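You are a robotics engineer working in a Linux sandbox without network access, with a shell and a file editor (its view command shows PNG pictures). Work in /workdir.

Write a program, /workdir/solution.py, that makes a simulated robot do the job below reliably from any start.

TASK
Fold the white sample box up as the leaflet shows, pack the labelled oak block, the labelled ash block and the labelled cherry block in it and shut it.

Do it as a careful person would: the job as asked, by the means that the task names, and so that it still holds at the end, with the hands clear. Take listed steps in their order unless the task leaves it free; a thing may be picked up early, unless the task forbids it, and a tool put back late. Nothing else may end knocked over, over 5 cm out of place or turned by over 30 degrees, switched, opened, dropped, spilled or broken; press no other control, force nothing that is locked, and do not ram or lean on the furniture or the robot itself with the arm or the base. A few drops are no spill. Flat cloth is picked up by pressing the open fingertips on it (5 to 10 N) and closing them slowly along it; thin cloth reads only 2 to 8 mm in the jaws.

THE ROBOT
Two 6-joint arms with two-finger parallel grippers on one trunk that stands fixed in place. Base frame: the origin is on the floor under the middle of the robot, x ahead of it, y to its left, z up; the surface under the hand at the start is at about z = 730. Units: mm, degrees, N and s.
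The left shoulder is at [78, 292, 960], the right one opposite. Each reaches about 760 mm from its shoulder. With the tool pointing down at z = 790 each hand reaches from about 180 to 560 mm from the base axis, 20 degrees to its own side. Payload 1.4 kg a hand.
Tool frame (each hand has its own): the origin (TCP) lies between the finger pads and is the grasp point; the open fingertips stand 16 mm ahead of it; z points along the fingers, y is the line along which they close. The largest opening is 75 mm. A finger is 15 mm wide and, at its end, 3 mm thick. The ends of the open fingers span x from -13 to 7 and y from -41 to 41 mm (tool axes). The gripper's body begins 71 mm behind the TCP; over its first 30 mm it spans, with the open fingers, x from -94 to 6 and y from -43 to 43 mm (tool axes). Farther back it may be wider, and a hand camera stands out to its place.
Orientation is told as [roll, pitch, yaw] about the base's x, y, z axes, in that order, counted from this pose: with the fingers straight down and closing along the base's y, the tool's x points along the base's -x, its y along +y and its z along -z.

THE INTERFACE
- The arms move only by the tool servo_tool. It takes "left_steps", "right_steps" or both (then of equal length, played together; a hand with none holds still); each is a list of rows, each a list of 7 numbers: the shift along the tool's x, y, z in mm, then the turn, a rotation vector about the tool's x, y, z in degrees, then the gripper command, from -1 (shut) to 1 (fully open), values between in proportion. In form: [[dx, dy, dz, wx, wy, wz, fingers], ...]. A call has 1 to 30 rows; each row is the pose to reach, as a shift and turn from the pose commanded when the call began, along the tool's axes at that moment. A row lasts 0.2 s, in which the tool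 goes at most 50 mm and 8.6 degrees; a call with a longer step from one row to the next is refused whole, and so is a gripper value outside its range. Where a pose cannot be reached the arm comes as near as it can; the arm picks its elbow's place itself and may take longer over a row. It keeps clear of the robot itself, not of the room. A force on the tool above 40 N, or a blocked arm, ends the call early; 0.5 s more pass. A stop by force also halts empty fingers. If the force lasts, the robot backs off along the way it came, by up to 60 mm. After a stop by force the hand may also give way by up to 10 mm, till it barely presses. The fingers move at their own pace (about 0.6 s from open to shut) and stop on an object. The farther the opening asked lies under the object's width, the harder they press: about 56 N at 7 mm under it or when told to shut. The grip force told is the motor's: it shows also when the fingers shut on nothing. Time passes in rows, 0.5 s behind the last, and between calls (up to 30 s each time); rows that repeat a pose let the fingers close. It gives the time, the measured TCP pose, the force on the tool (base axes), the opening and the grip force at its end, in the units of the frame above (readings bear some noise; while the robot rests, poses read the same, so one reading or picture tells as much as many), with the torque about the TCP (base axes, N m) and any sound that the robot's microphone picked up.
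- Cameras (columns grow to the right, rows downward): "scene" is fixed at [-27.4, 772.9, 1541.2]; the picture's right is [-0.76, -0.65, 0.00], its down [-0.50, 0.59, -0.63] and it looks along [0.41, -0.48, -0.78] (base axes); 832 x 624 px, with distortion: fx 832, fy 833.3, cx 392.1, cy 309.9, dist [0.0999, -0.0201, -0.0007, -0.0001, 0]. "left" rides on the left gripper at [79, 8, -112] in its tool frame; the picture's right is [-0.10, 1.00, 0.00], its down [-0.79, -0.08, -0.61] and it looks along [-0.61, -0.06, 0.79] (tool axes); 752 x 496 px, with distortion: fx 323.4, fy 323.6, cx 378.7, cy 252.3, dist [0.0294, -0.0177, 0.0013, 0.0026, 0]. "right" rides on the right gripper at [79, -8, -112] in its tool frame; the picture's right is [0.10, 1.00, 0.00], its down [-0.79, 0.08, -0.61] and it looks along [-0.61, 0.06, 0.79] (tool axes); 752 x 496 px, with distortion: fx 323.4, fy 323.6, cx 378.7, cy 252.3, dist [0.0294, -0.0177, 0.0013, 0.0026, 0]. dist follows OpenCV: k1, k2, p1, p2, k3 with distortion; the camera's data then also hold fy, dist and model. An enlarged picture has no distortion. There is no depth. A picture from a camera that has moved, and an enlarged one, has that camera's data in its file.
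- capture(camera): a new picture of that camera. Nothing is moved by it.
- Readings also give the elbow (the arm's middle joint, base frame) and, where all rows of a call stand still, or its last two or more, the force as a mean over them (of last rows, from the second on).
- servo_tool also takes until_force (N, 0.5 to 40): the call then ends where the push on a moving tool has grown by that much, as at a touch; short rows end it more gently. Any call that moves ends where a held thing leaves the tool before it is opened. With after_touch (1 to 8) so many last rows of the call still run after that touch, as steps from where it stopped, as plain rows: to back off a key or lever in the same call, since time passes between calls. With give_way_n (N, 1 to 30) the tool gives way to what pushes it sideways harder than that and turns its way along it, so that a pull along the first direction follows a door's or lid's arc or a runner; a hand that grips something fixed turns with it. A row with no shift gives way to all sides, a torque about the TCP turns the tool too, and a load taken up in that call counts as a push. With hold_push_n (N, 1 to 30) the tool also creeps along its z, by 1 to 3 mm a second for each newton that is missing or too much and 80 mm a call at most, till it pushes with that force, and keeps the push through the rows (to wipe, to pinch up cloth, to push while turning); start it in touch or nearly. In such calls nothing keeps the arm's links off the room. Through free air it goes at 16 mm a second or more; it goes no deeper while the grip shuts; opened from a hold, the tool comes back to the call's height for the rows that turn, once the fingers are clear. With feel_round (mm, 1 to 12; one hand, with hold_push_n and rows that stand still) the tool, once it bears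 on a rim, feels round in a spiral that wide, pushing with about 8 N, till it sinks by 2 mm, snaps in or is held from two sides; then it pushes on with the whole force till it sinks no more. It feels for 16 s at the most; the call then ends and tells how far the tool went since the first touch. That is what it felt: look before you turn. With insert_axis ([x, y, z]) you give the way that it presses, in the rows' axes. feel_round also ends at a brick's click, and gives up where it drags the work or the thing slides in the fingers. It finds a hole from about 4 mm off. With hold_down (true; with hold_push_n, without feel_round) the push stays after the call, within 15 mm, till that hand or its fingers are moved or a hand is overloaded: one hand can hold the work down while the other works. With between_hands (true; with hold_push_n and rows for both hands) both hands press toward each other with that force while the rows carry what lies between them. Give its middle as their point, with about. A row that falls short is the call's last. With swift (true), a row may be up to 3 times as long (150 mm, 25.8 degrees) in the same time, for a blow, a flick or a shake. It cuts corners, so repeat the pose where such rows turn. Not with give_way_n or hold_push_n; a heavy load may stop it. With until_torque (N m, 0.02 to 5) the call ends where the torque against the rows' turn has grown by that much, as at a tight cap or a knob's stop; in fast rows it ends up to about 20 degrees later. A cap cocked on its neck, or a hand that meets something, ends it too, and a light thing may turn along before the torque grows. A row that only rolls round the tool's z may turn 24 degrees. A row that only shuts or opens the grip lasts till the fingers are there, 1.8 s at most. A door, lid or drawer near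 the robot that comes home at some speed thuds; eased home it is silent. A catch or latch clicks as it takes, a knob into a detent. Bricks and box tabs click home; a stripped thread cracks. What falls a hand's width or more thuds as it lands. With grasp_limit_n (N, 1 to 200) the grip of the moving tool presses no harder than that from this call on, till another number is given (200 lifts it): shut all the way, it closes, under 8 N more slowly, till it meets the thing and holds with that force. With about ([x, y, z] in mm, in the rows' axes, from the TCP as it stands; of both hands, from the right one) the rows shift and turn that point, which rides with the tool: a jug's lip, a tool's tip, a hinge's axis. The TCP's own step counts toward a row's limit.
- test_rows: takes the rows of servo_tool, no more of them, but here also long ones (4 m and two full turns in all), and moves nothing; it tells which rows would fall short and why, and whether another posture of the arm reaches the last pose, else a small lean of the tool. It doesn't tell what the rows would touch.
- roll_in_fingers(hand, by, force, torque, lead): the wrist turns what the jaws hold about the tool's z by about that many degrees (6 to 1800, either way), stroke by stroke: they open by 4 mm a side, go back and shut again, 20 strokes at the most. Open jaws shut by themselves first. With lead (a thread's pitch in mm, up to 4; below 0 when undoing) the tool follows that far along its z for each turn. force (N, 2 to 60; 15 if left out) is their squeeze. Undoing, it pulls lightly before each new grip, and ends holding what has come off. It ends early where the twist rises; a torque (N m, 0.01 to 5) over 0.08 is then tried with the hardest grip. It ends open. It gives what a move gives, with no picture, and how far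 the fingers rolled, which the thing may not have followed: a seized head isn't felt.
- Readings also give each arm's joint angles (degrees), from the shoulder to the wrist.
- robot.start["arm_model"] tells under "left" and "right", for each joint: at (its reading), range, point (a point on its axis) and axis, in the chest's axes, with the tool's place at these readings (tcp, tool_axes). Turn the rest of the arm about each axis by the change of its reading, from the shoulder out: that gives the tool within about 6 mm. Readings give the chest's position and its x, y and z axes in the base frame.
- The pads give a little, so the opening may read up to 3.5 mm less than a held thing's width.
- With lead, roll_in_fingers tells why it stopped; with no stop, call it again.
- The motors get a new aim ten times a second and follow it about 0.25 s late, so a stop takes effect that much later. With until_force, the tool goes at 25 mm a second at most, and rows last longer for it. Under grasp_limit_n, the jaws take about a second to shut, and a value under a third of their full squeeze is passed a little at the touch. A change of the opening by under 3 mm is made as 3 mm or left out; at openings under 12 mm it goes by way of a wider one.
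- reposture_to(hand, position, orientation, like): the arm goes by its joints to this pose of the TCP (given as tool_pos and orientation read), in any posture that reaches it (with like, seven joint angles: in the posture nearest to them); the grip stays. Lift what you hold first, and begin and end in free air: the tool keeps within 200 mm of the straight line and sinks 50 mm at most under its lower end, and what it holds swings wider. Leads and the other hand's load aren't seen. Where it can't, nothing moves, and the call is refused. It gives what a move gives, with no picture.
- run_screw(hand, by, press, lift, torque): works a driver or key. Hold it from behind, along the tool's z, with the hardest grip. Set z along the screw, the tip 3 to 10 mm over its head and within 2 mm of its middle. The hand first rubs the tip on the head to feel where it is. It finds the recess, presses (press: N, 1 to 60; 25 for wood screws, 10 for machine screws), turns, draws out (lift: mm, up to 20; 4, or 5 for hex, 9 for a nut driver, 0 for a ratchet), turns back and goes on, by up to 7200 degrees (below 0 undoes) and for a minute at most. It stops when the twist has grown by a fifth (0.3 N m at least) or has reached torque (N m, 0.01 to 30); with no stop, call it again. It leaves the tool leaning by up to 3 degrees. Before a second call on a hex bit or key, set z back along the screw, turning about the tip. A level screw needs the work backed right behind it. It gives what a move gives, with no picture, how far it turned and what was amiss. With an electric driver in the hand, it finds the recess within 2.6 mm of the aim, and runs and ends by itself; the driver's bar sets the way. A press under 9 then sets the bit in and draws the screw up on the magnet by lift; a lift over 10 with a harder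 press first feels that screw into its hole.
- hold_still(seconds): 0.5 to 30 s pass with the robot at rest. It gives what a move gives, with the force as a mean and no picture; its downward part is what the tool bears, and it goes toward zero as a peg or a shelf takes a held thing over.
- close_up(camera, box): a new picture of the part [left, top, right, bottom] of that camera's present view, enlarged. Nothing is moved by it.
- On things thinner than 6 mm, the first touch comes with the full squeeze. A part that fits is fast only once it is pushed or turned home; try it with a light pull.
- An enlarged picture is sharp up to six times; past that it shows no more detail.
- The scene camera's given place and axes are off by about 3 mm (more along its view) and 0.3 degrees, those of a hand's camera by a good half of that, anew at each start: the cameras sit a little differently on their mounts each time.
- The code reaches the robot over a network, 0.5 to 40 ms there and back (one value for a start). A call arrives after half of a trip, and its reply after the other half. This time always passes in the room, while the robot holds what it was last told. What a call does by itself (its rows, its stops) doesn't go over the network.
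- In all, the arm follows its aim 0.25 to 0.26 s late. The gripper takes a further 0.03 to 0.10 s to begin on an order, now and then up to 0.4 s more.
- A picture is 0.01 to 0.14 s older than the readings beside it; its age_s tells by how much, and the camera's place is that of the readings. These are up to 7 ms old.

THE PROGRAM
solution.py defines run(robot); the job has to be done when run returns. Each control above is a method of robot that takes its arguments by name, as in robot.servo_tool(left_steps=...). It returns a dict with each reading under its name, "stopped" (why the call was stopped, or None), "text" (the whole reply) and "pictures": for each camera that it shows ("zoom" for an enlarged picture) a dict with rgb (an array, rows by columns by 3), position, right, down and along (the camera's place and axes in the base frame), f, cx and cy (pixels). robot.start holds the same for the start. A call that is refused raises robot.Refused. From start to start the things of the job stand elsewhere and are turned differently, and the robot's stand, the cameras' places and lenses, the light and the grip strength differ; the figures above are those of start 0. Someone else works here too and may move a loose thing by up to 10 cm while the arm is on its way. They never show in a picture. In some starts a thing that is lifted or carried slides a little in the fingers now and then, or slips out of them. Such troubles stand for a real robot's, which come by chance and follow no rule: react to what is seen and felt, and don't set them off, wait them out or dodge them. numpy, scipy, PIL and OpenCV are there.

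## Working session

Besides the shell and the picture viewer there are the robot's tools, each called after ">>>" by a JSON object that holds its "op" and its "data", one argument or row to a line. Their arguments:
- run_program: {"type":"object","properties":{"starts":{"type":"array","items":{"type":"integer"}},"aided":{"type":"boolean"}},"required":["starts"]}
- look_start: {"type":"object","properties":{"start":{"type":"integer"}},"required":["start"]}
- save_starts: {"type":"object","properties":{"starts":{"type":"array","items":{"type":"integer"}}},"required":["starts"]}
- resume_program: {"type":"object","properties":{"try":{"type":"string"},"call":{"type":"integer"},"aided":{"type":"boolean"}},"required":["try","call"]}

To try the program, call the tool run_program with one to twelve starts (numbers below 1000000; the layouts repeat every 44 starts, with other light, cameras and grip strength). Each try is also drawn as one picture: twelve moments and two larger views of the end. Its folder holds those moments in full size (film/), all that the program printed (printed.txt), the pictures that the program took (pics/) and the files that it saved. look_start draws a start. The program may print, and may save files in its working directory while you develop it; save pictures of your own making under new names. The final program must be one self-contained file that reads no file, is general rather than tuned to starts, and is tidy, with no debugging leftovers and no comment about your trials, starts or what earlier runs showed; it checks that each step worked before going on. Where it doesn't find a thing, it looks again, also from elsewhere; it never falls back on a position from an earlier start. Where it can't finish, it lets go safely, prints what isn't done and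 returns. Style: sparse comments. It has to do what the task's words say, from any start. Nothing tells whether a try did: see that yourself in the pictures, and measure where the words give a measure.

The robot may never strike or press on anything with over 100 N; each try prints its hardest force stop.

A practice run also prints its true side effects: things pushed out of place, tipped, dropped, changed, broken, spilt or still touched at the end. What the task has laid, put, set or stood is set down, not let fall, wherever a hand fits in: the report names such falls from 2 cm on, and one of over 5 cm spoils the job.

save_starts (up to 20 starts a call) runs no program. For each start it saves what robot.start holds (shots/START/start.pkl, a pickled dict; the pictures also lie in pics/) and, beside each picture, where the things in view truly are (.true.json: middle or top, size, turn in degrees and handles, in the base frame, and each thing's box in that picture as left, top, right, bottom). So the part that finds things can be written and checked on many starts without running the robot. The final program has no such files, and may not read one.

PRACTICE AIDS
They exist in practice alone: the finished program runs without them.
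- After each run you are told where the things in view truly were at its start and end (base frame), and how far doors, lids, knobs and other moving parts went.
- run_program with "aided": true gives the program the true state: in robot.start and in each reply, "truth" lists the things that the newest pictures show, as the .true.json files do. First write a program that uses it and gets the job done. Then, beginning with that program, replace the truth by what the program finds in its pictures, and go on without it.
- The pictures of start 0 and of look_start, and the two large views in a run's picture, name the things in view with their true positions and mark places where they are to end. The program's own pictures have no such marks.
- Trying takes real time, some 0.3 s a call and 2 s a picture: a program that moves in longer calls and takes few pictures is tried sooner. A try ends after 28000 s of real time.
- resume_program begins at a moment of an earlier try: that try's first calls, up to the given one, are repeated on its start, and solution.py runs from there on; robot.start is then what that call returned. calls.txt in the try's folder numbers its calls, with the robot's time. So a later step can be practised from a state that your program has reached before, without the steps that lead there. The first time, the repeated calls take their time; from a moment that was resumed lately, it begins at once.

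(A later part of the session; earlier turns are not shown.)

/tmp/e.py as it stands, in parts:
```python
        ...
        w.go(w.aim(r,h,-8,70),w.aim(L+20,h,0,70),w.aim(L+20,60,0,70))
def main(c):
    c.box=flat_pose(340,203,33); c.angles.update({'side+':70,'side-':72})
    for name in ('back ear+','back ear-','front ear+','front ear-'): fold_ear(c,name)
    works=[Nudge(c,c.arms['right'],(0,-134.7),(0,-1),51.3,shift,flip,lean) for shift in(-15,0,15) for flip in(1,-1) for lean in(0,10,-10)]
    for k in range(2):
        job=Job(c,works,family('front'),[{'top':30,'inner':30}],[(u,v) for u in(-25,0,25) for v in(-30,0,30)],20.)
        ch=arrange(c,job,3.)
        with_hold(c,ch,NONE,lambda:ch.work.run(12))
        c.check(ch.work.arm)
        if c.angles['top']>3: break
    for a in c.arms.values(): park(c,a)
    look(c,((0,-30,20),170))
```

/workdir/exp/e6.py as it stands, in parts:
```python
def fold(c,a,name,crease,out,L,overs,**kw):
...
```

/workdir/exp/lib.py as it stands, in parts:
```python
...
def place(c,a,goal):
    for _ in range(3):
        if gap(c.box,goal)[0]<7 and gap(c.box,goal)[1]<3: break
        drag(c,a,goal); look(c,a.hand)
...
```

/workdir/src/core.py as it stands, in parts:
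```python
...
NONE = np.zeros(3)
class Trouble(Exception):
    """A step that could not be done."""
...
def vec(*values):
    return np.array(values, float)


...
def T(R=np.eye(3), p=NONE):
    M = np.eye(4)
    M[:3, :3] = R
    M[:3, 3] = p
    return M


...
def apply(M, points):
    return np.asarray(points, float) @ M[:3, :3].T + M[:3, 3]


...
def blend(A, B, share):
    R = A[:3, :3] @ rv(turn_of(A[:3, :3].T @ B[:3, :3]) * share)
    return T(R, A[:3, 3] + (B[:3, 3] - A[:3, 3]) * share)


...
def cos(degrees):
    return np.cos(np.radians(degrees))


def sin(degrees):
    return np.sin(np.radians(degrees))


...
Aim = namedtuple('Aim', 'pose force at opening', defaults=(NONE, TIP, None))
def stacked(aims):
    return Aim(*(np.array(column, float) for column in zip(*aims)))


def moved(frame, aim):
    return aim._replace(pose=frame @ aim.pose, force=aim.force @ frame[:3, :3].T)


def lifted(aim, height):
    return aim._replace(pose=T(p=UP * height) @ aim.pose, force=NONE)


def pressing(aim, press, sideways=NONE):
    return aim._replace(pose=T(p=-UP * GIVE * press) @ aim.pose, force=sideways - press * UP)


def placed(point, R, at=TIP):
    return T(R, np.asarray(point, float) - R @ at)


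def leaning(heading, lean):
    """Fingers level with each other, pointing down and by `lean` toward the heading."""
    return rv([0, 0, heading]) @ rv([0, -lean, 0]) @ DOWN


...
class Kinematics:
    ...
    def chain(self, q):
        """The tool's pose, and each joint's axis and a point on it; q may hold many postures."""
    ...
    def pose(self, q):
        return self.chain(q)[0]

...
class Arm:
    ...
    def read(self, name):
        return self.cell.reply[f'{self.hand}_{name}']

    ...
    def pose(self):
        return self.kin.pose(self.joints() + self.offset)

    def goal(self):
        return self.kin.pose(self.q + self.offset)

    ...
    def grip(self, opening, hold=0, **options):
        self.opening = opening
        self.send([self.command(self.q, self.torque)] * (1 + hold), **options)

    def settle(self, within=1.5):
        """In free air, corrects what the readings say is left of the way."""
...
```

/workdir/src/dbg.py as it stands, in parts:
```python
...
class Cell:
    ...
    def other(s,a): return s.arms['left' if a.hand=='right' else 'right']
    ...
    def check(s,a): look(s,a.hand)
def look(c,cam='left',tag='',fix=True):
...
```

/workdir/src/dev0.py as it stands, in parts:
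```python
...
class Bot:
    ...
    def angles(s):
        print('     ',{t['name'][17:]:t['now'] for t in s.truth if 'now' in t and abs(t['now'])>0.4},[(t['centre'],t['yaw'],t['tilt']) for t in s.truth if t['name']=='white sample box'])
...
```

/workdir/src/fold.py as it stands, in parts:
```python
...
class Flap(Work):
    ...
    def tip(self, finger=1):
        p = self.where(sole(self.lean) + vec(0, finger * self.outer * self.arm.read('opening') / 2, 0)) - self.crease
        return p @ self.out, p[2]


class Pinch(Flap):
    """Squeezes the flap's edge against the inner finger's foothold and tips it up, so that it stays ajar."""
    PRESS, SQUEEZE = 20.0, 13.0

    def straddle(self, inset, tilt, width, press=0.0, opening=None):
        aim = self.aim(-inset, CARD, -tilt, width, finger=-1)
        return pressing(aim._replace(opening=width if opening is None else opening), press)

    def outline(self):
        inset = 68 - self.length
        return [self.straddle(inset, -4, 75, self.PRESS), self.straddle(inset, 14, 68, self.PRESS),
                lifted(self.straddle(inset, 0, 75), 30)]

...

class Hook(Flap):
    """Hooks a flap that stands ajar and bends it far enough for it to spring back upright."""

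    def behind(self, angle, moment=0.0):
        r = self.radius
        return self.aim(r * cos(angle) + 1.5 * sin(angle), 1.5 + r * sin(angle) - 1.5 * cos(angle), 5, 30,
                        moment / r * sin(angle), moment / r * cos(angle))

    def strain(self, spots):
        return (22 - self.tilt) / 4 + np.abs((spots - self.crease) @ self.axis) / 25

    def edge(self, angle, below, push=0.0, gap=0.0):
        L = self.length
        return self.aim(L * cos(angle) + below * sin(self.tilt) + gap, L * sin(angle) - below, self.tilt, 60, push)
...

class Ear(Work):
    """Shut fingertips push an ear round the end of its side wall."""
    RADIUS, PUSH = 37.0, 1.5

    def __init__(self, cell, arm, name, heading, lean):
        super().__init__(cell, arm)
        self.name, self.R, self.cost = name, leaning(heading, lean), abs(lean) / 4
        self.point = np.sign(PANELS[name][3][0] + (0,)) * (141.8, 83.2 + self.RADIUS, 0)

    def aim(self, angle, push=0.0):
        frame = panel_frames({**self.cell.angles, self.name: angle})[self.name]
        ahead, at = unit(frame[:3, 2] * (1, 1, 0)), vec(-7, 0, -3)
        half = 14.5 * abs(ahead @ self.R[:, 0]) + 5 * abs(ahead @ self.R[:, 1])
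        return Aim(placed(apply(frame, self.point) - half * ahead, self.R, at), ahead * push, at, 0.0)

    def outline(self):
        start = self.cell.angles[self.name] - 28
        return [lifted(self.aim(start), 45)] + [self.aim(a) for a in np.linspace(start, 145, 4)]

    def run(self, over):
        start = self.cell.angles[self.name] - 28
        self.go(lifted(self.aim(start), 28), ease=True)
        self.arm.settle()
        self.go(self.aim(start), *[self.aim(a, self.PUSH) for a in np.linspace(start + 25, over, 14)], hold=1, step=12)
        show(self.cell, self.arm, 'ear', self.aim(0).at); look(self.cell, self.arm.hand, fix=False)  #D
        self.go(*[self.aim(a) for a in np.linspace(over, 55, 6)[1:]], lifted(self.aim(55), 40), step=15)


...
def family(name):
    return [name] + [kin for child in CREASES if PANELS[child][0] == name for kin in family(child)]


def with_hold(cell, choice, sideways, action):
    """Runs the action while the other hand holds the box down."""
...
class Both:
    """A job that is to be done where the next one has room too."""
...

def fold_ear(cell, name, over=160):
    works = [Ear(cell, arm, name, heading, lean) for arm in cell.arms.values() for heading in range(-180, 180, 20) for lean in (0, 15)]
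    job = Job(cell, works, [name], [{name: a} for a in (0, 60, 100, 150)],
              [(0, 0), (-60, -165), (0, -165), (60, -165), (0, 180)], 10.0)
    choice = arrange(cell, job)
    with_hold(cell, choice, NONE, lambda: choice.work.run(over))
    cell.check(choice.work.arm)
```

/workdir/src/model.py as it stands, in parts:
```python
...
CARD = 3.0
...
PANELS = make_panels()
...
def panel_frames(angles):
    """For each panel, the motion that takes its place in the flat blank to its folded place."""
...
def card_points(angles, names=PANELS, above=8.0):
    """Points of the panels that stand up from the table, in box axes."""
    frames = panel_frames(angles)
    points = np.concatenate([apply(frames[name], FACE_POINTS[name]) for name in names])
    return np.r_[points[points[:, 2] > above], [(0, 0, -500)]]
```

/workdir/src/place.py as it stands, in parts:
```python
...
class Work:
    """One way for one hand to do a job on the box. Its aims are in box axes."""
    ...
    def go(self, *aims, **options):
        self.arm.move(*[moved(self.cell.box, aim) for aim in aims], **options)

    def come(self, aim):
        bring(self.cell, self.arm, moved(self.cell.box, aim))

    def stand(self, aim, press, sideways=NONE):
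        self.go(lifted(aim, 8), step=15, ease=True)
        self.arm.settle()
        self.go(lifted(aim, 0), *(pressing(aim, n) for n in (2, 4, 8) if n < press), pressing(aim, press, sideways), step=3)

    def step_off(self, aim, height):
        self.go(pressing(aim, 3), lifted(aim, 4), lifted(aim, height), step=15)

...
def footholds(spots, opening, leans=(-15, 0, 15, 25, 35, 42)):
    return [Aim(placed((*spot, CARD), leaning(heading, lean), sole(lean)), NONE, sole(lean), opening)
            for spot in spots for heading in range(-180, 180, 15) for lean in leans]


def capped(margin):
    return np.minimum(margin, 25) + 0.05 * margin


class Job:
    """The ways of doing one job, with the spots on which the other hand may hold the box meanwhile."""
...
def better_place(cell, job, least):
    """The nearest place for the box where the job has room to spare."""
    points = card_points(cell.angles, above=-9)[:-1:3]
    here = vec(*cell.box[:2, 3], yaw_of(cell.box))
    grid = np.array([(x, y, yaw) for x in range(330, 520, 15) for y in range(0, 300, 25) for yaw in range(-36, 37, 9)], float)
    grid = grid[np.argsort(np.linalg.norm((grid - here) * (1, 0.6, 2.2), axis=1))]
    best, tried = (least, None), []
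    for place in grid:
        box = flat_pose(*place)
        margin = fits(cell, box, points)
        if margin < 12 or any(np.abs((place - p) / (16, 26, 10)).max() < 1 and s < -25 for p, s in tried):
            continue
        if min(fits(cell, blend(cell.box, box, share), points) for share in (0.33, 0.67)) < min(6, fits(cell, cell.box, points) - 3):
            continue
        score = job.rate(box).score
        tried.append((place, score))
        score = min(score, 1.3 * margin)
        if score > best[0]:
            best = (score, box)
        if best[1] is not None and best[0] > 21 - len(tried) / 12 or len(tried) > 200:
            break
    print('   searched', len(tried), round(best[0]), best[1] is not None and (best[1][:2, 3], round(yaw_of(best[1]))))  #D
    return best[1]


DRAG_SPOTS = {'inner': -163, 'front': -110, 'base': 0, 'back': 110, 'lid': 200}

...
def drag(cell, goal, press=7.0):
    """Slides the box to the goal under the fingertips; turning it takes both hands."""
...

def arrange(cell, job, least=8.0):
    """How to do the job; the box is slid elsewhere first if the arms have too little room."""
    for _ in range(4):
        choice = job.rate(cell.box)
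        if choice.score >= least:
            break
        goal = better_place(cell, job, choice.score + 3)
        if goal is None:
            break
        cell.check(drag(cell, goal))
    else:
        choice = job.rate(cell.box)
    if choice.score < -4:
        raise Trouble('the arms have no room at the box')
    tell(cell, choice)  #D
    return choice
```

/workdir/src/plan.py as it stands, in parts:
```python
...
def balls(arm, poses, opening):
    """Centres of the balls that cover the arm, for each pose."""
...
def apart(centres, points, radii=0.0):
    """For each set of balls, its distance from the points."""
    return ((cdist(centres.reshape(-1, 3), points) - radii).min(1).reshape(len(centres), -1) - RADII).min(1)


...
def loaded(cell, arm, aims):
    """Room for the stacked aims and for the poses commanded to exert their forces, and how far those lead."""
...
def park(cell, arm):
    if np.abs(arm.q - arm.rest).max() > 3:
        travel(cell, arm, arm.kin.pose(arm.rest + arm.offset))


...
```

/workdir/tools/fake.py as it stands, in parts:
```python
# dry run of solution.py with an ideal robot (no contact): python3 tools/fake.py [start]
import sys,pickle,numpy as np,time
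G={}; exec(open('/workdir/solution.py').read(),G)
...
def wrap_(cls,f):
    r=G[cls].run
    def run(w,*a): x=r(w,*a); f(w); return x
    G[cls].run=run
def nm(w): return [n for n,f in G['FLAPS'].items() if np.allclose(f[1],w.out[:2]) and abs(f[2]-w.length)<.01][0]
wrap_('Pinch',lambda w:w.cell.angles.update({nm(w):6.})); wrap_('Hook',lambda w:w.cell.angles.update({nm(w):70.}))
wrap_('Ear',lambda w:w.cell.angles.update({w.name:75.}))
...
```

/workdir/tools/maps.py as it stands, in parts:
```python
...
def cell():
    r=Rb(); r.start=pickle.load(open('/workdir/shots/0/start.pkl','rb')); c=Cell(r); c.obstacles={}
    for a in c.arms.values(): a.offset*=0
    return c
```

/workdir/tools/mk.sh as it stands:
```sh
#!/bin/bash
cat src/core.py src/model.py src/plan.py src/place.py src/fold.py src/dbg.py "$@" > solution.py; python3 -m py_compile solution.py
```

View /workdir/view/a.jpg

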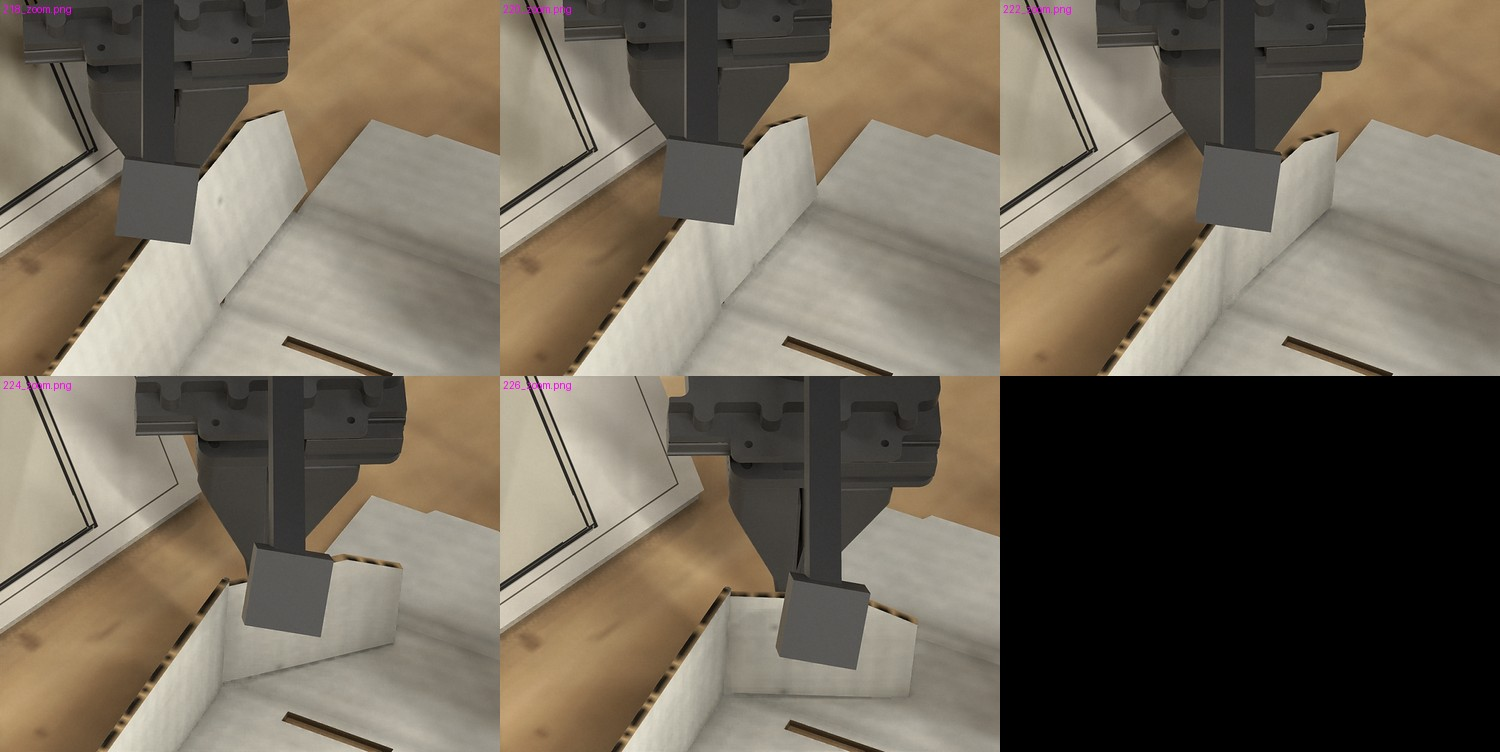

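```bash
cd /workdir
python3 - <<'E'
s=open('src/place.py').read()
a=s.index("DRAG_SPOTS"); b=s.index("def arrange(")
s=s[:a]+'''def standing(cell):
    return [name for name in ('side+', 'side-') if cell.angles[name] > 50]


def best_handle(cell, handles, goal, ignored=()):
    """Of the aims at which a hand could move the box, the one with most room all the way."""
    stack = stacked(handles)
    card = apply(cell.box, card_points(cell.angles, [name for name in PANELS if name not in ignored]))
    cost, options = 20 - 20 * np.abs(stack.pose[:, 2, 2]), []
    for arm in cell.arms.values():
        margin = np.min([loaded(cell, arm, moved(blend(cell.box, goal, share), stack))[0] for share in (0, 0.5, 1)], 0)
        best = np.argsort(cost - capped(margin))[:40]
        clear = apart(balls(arm, cell.box @ stack.pose[best], stack.opening[best]), card)
        options += zip(capped(np.minimum(margin[best], 2 * clear)) - cost[best], [arm] * 40, best)
    score, arm, index = max(options, key=lambda option: option[0])
    return score, Work(cell, arm), handles[index]


def wall_handles(cell, name):
    side = np.sign(PANELS[name][1][0])
    return [Aim(placed((side * 98, v, 34), leaning(heading, lean), NONE), NONE, NONE, 44.0)
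            for v in (-40, -20, 0, 20, 40) for heading in (90, -90) for lean in (-15, 0, 15, 30)]


def carry(cell, goal):
    """Takes the box by a standing side and slides it to the goal, or as far toward it as a hand can."""
    for share in (1.0, 0.6, 0.3):
        end = blend(cell.box, goal, share)
        score, hand, grasp = max((best_handle(cell, wall_handles(cell, name), end, [name]) for name in standing(cell)),
                                 key=lambda option: option[0])
        if score > 2:
            break
    else:
        return slide(cell, goal)
    park(cell, cell.other(hand.arm))
    hand.come(lifted(grasp, 45))
    hand.go(lifted(grasp, 25), grasp, step=15, ease=True)
    hand.arm.grip(1.0, grasp_limit_n=20)
    print('   carry', hand.arm.hand, hand.arm.read('opening'), hand.arm.read('grasp_force'))  #D
    cell.box = end
    hand.go(grasp._replace(opening=1.0), step=15, turn=4, ease=True)
    hand.arm.settle()
    hand.go(grasp, hold=1)
    hand.go(lifted(grasp, 70), step=15)
    return hand.arm


def slide(cell, goal, press=8.0):
    """Shifts the box under two fingertips, which can't turn it."""
    way = goal[:3, 3] - cell.box[:3, 3]
    end = T(p=1.15 * way) @ cell.box
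    holds = footholds([(0, 0), (0, 40), (0, -30)], 70, (0, 15, 25, 35))
    score, hand, hold = best_handle(cell, holds, end)
    if score < -3:
        raise Trouble('the box is out of reach')
    park(cell, cell.other(hand.arm))
    hand.come(lifted(hold, 30))
    hand.stand(hold, press)
    cell.box = end
    hand.go(pressing(hold, press, 0.35 * press * way / max(np.linalg.norm(way), 6) @ end[:3, :3]), step=12, hold=1)
    hand.step_off(hold, 60)
    cell.box = T(p=-0.15 * way) @ end
    return hand.arm


'''+s[b:]
s=s.replace("cell.check(drag(cell, goal))","cell.check((carry if standing(cell) else slide)(cell, goal))")
s=s.replace("""    grid = np.array([(x, y, yaw) for x in range(330, 520, 15) for y in range(0, 300, 25) for yaw in range(-36, 37, 9)], float)
""","""    yaws = range(-36, 37, 9) if standing(cell) else here[2:]
    grid = np.array([(x, y, yaw) for x in range(330, 520, 15) for y in range(0, 300, 25) for yaw in yaws], float)
""")
open('src/place.py','w').write(s)

s=open('src/fold.py').read()
s=s.replace("RADIUS, PUSH = 37.0, 1.5","RADIUS, PUSH = 44.0, 3.0")
s=s.replace("""        frame = panel_frames({**self.cell.angles, self.name: angle})[self.name]
""","""        side = PANELS[self.name][0]
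        upright = np.interp(angle, (-10, 15, 70, 125), (self.cell.angles[side], 84, 84, 62))
        frame = panel_frames({side: upright, self.name: angle})[self.name]
""")
s=s.replace("* (141.8, 83.2 + self.RADIUS, 0)","* (139.0, 83.2 + self.RADIUS, 0)")
s=s.replace("""    def outline(self):
        start = self.cell.angles[self.name] - 28""","""    def strain(self, spots):
        return np.linalg.norm(spots - self.point, axis=1) / 40

    def outline(self):
        start = self.cell.angles[self.name] - 28""")
s=s.replace("[(0, 0), (-60, -165), (0, -165), (60, -165), (0, 180)], 10.0)","BASE_SPOTS + [(-60, -165), (0, -165), (60, -165), (-40, 170), (40, 170)])")
s=s.replace("def fold_ear(cell, name, over=160)","def fold_ear(cell, name, over=150)")

# pinch: choice of the first inset and of the rise
a=s.index("    PRESS, SQUEEZE"); b=s.index("class Hook")
s=s[:a]+'''    PRESS, SQUEEZE, WIDTH, ANGLE = 20.0, 13.0, 68.0, 25.0

    def straddle(self, inset, tilt, width, press=0.0, opening=None):
        aim = self.aim(-inset, CARD, -tilt, width, finger=-1)
        return pressing(aim._replace(opening=width if opening is None else opening), press)

    def outline(self):
        inset, wide = self.WIDTH - self.length, self.WIDTH + 7
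        return [self.straddle(inset, -4, wide, self.PRESS), self.straddle(inset, 18, self.WIDTH, self.PRESS),
                lifted(self.straddle(inset, 0, wide), 30)]

    def run(self, level):
        """Gives the width at which the jaws held: the inner finger slips till it bears enough of the press."""
        L, press, inset, wide = self.length, self.PRESS, self.WIDTH - self.length, self.WIDTH + 7
        self.come(self.outline()[-1])
        self.stand(self.straddle(inset, level, wide), press)
        print('   stand', np.round(self.tip(), 1), np.round(self.tip(-1), 1))  #D
        self.go(self.straddle(inset, level, self.WIDTH + 1, press, 0), hold=5, grasp_limit_n=self.SQUEEZE)
        held, tilt, inset = self.arm.read('opening'), level, -self.tip(-1)[0]
        print('   shut', round(level, 1), held, self.arm.read('grasp_force'), np.round(self.tip(), 1), np.round(self.tip(-1), 1))  #D
        if held > L - 8 and self.arm.read('grasp_force') > 5:
            aims, back = [], max(held - L, 0)
            for rise in np.linspace(0, self.ANGLE * L / (L + back), 10):
                width = back * cos(rise) + np.sqrt(min(L, held) ** 2 - (back * sin(rise)) ** 2)
                tilt = rise - np.degrees(3.2 / held)
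                aims.append(self.straddle(inset, tilt, width, press, 0))
            self.go(*aims)
            print('   top', self.arm.read('opening'), self.arm.read('grasp_force'), np.round(self.tip(), 1)); look(self.cell, self.arm.hand, fix=False)  #D
        self.go(self.straddle(inset + 1, tilt, wide, 6), lifted(self.straddle(inset + 1, tilt, wide), 6),
                lifted(self.straddle(inset - 4, 0, wide), 30))
        return held


class FrontPinch(Pinch):
    """The inner finger has to stand on the narrow wall top, or two creases share the bend and both spring back."""
    WIDTH, ANGLE = 53.0, 30.0


'''+s[b:]
s=s.replace("class Ear(Work):",'''def chain(front, top, inner, back=0.0, off=0.0):
    """Reach and height of a point `back` from the inner wall's edge and `off` its outer face, and that wall's slope."""
    slopes = np.cumsum((front, top, inner))
    lengths = vec(48.2, 6.7, 44.6 - back)
    return lengths @ cos(slopes) + (1.5 + off) * sin(slopes[2]), 1.5 + lengths @ sin(slopes) - (1.5 + off) * cos(slopes[2]), slopes[2]


class Raise(Flap):
    """Gets a slanted finger under the inner wall's edge and curls the front wall up with it."""

    def curled(self, front, push=0.0):
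        top, inner = 0.4 * front, max(0.35 * front, self.cell.angles['inner'])
        reach, height, slope = chain(front, top, inner, np.interp(front, (0, 15, 40), (5, 8, 16)))
        tilt = np.interp(slope, (30, 100), (self.tilt, 5))
        return self.aim(reach, height, tilt, 40, push * max(sin(slope), 0.8 * (slope < 90)), push * cos(slope))

    def strain(self, spots):
        return (45 - self.tilt) / 4 + np.abs((spots - self.crease) @ self.axis) / 25

    def outline(self):
        start = self.aim(self.length + 9, 0, self.tilt, 40)
        return [lifted(start, 40), start] + [self.curled(front, 2.5) for front in (30, 60, 100)]

    def run(self):
        self.stand(self.aim(self.length + 9, 0, self.tilt, 40), 3)
        self.go(self.aim(self.length - 3, 0, self.tilt, 40, 4, -2), step=4)
        print('   edge', np.round(self.tip(), 1))  #D
        for part in ((4, 8, 14, 22, 30), (40, 50, 60), (70, 80, 90, 100)):
            self.go(*[self.curled(front, 2.5) for front in part], step=12)
            print('   at', part[-1], np.round(self.tip(), 1)); look(self.cell, self.arm.hand, fix=False)  #D
        self.go(*[self.curled(front) for front in (85, 70, 55, 40)], lifted(self.curled(30), 50), step=15)


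class Roll(Flap):
    """The inner finger's back rolls the inner wall over and down; then the jaws squeeze the double wall shut."""

    def behind(self, angles, width, off=0.0, push=0.0):
        reach, height, slope = chain(*angles, 15, off)
        aim = self.aim(reach + 2.5 * max(sin(slope), -1), height, self.tilt, width, push * sin(slope), push * cos(slope), finger=-1)
        return aim

    def rest(self):
        return vec(*(self.cell.angles[name] for name in ('front', 'top', 'inner')))

    def squeeze(self, width, height, press=0.0):
        return pressing(self.aim(1.5 + (width - 10) / 4, height, self.tilt, width), press)

    def outline(self):
        return [lifted(self.behind(self.rest(), 50, 14), 40), self.behind((90, 45, 45), 50, 0, 5), self.squeeze(30, 14)]

    def run(self):
        rest, half = self.rest(), vec(90, 45, 45)
        self.go(self.behind(rest, 50, 14), step=15)
        self.go(*[self.behind(rest + (half - rest) * share, 50, 0, 4) for share in (0, 0.25, 0.5, 0.75, 1)], step=12)
        print('   half', np.round(self.tip(-1), 1)); look(self.cell, self.arm.hand, fix=False)  #D
        self.go(*[self.behind((90, a, a), width, 0, 5) for a, width in ((52, 48), (60, 40), (68, 34))], step=6)
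        print('   down', np.round(self.tip(-1), 1)); look(self.cell, self.arm.hand, fix=False)  #D
        self.go(self.squeeze(26, 24, 3), self.squeeze(18, 19, 3), self.squeeze(10, 15, 3)._replace(opening=0.0), step=3, hold=4, grasp_limit_n=25)
        print('   shut', np.round(self.tip(-1), 1), self.arm.read('opening'), self.arm.read('grasp_force')); look(self.cell, self.arm.hand, fix=False)  #D
        self.go(self.squeeze(10, 15)._replace(opening=26.0), hold=1)
        self.go(lifted(self.squeeze(10, 15), 90)._replace(opening=26.0), step=15)


class Ear(Work):''')
s+='''

def front_ways(cell, kind, leans, tilts, crease=-86.5, length=99.5):
    return [kind(cell, arm, (0, crease), (0, -1), length, shift, flip, lean, tilt) for arm in cell.arms.values()
            for shift in (-15, 0, 15) for flip in (1, -1) for lean in leans for tilt in tilts]


def raise_front(cell):
    spots, moving = [(u, v) for u in (-25, 0, 25) for v in (0, 25, 50)], family('front')
    sweep = [{'front': a, 'top': 0.4 * a, 'inner': 0.35 * a} for a in (30, 60, 90)]
    level = -4.6
    for _ in range(4):
        if cell.angles['front'] > 35:
            return
        raising = Job(cell, front_ways(cell, Raise, (0, -10, 10), (30, 45)), moving, sweep, spots, 14.0)
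        if chain(cell.angles['front'], cell.angles['top'], cell.angles['inner'])[1] < 3.5:
            pinching = Job(cell, front_ways(cell, FrontPinch, (0,), (0,), -141.4, 44.6), moving)
            pinch = arrange(cell, Both(pinching, raising)).work
            level += np.clip((47 - pinch.run(level)) / 6, -1.2, 1.5)
            cell.check(pinch.arm)
        if chain(cell.angles['front'], cell.angles['top'], cell.angles['inner'])[1] >= 3.5:
            choice = arrange(cell, raising, 3.0)
            with_hold(cell, choice, NONE, choice.work.run)
            cell.check(choice.work.arm)


def roll_front(cell):
    spots = [(u, v) for u in (-25, 0, 25) for v in (25, 50, 65)]
    job = Job(cell, front_ways(cell, Roll, (0, -10, 10), (0, 8)), family('front') + ['front ear+', 'front ear-'],
              [{'front': 90, 'top': 45, 'inner': 45}], spots, 16.0)
    choice = arrange(cell, job)
    with_hold(cell, choice, NONE, choice.work.run)
    cell.check(choice.work.arm)
'''
open('src/fold.py','w').write(s)
s=open('tools/fake.py').read()
s=s.replace("wrap_('Pinch',lambda w:w.cell.angles.update({nm(w):6.}))","wrap_('Raise',lambda w:w.cell.angles.update(front=50.,top=20.,inner=20.)); wrap_('Roll',lambda w:w.cell.angles.update({n:90. for n in('front','top','inner','side+','side-','front ear+','front ear-')})); wrap_('Pinch',lambda w:w.cell.angles.update({nm(w):6.}))")
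s=s.replace("def nm(w): return [n for n,f in G['FLAPS'].items() if np.allclose(f[1],w.out[:2]) and abs(f[2]-w.length)<.01][0]","def nm(w): return ([n for n,f in G['FLAPS'].items() if np.allclose(f[1],w.out[:2]) and abs(f[2]-w.length)<.01]+['inner'])[0]")
open('tools/fake.py','w').write(s)
E
cat > exp/e16.py <<'E'
RESUME=('033_start0',165)
def main(c):
    for name in ('front ear+','front ear-'): fold_ear(c,name)
    raise_front(c)
    roll_front(c)
    for a in c.arms.values(): park(c,a)
    look(c,((0,-30,20),170))
E
sed "s/^RESUME=.*//; s/^def main(c):/def main(c):\n    c.box=flat_pose(374,200,14); c.angles.update({'side+':70,'side-':60,'back ear+':80,'back ear-':80})/" exp/e16.py > /tmp/e.py; tools/mk.sh /tmp/e.py && python3 tools/fake.py 2>&1| grep -E "score|sear|TRO|calls|Err|line|carry"; tools/mk.sh exp/e16.py
```

```text
score 9 Ear left   [-0.5 -0.9  0. ] hold [ -60. -165.    3.] [ 0.  0. -1.] -18.0
score 20 Ear right   [ 0.2 -1.  -0.3] hold [-40. 170.   3.] [ 0.  0. -1.] -18.0
   searched 30 5 (array([330., 200.]), -9)
   carry left 0.9999999999999981 0.1
   searched 38 8 (array([360., 200.]), -9)
   carry left 0.9999999999999981 0.1
score 8 FrontPinch right [ -15.  -141.4    0. ] 0 [1. 0. 0.]
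score 10 Raise right [-15.  -86.5   0. ] 45 [1.  0.  0.2] hold [25. 50.  3.] [ 0.1 -0.2 -1. ] -14.0
score 26 Roll right [  0.  -86.5   0. ] 8 [-1.  0.  0.] hold [-25.  65.   3.] [ 0.  0. -1.] -16.0
calls 61 time 154 cpu 13.4
```

```bash
cd /workdir && wc -l src/*.py && ls exp tools runs | head -100
```

```text
  335 src/core.py
   65 src/dbg.py
   94 src/dev0.py
   39 src/dev1.py
  299 src/fold.py
   99 src/model.py
  224 src/place.py
  129 src/plan.py
 1284 total
exp:
e1.py
e10.py
e11.py
e12.py
e13.py
e14.py
e15.py
e16.py
e2.py
e3.py
e4.py
e5.py
e6.py
e7.py
e8.py
e9.py
lib.py

runs:
004_start0
005_start0
006_start0
007_start0
008_start0
009_start0
010_start0
011_start0
012_start0
013_start0
014_start0
015_start0
016_start0
017_start0
018_start0
019_start0
020_start0
021_start0
022_start0
023_start0
024_start0
025_start0
026_start0
027_start0
028_start0
029_start0
030_start0
031_start0
032_start0
033_start0
034_start0

tools:
cal1.py
cal2.py
fake.py
id1.py
jl.py
last.sh
lead.py
maps.py
mk.sh
mont.py
pr.sh
probe.py
probe2.py
rect.py
summ.py
top.py
```

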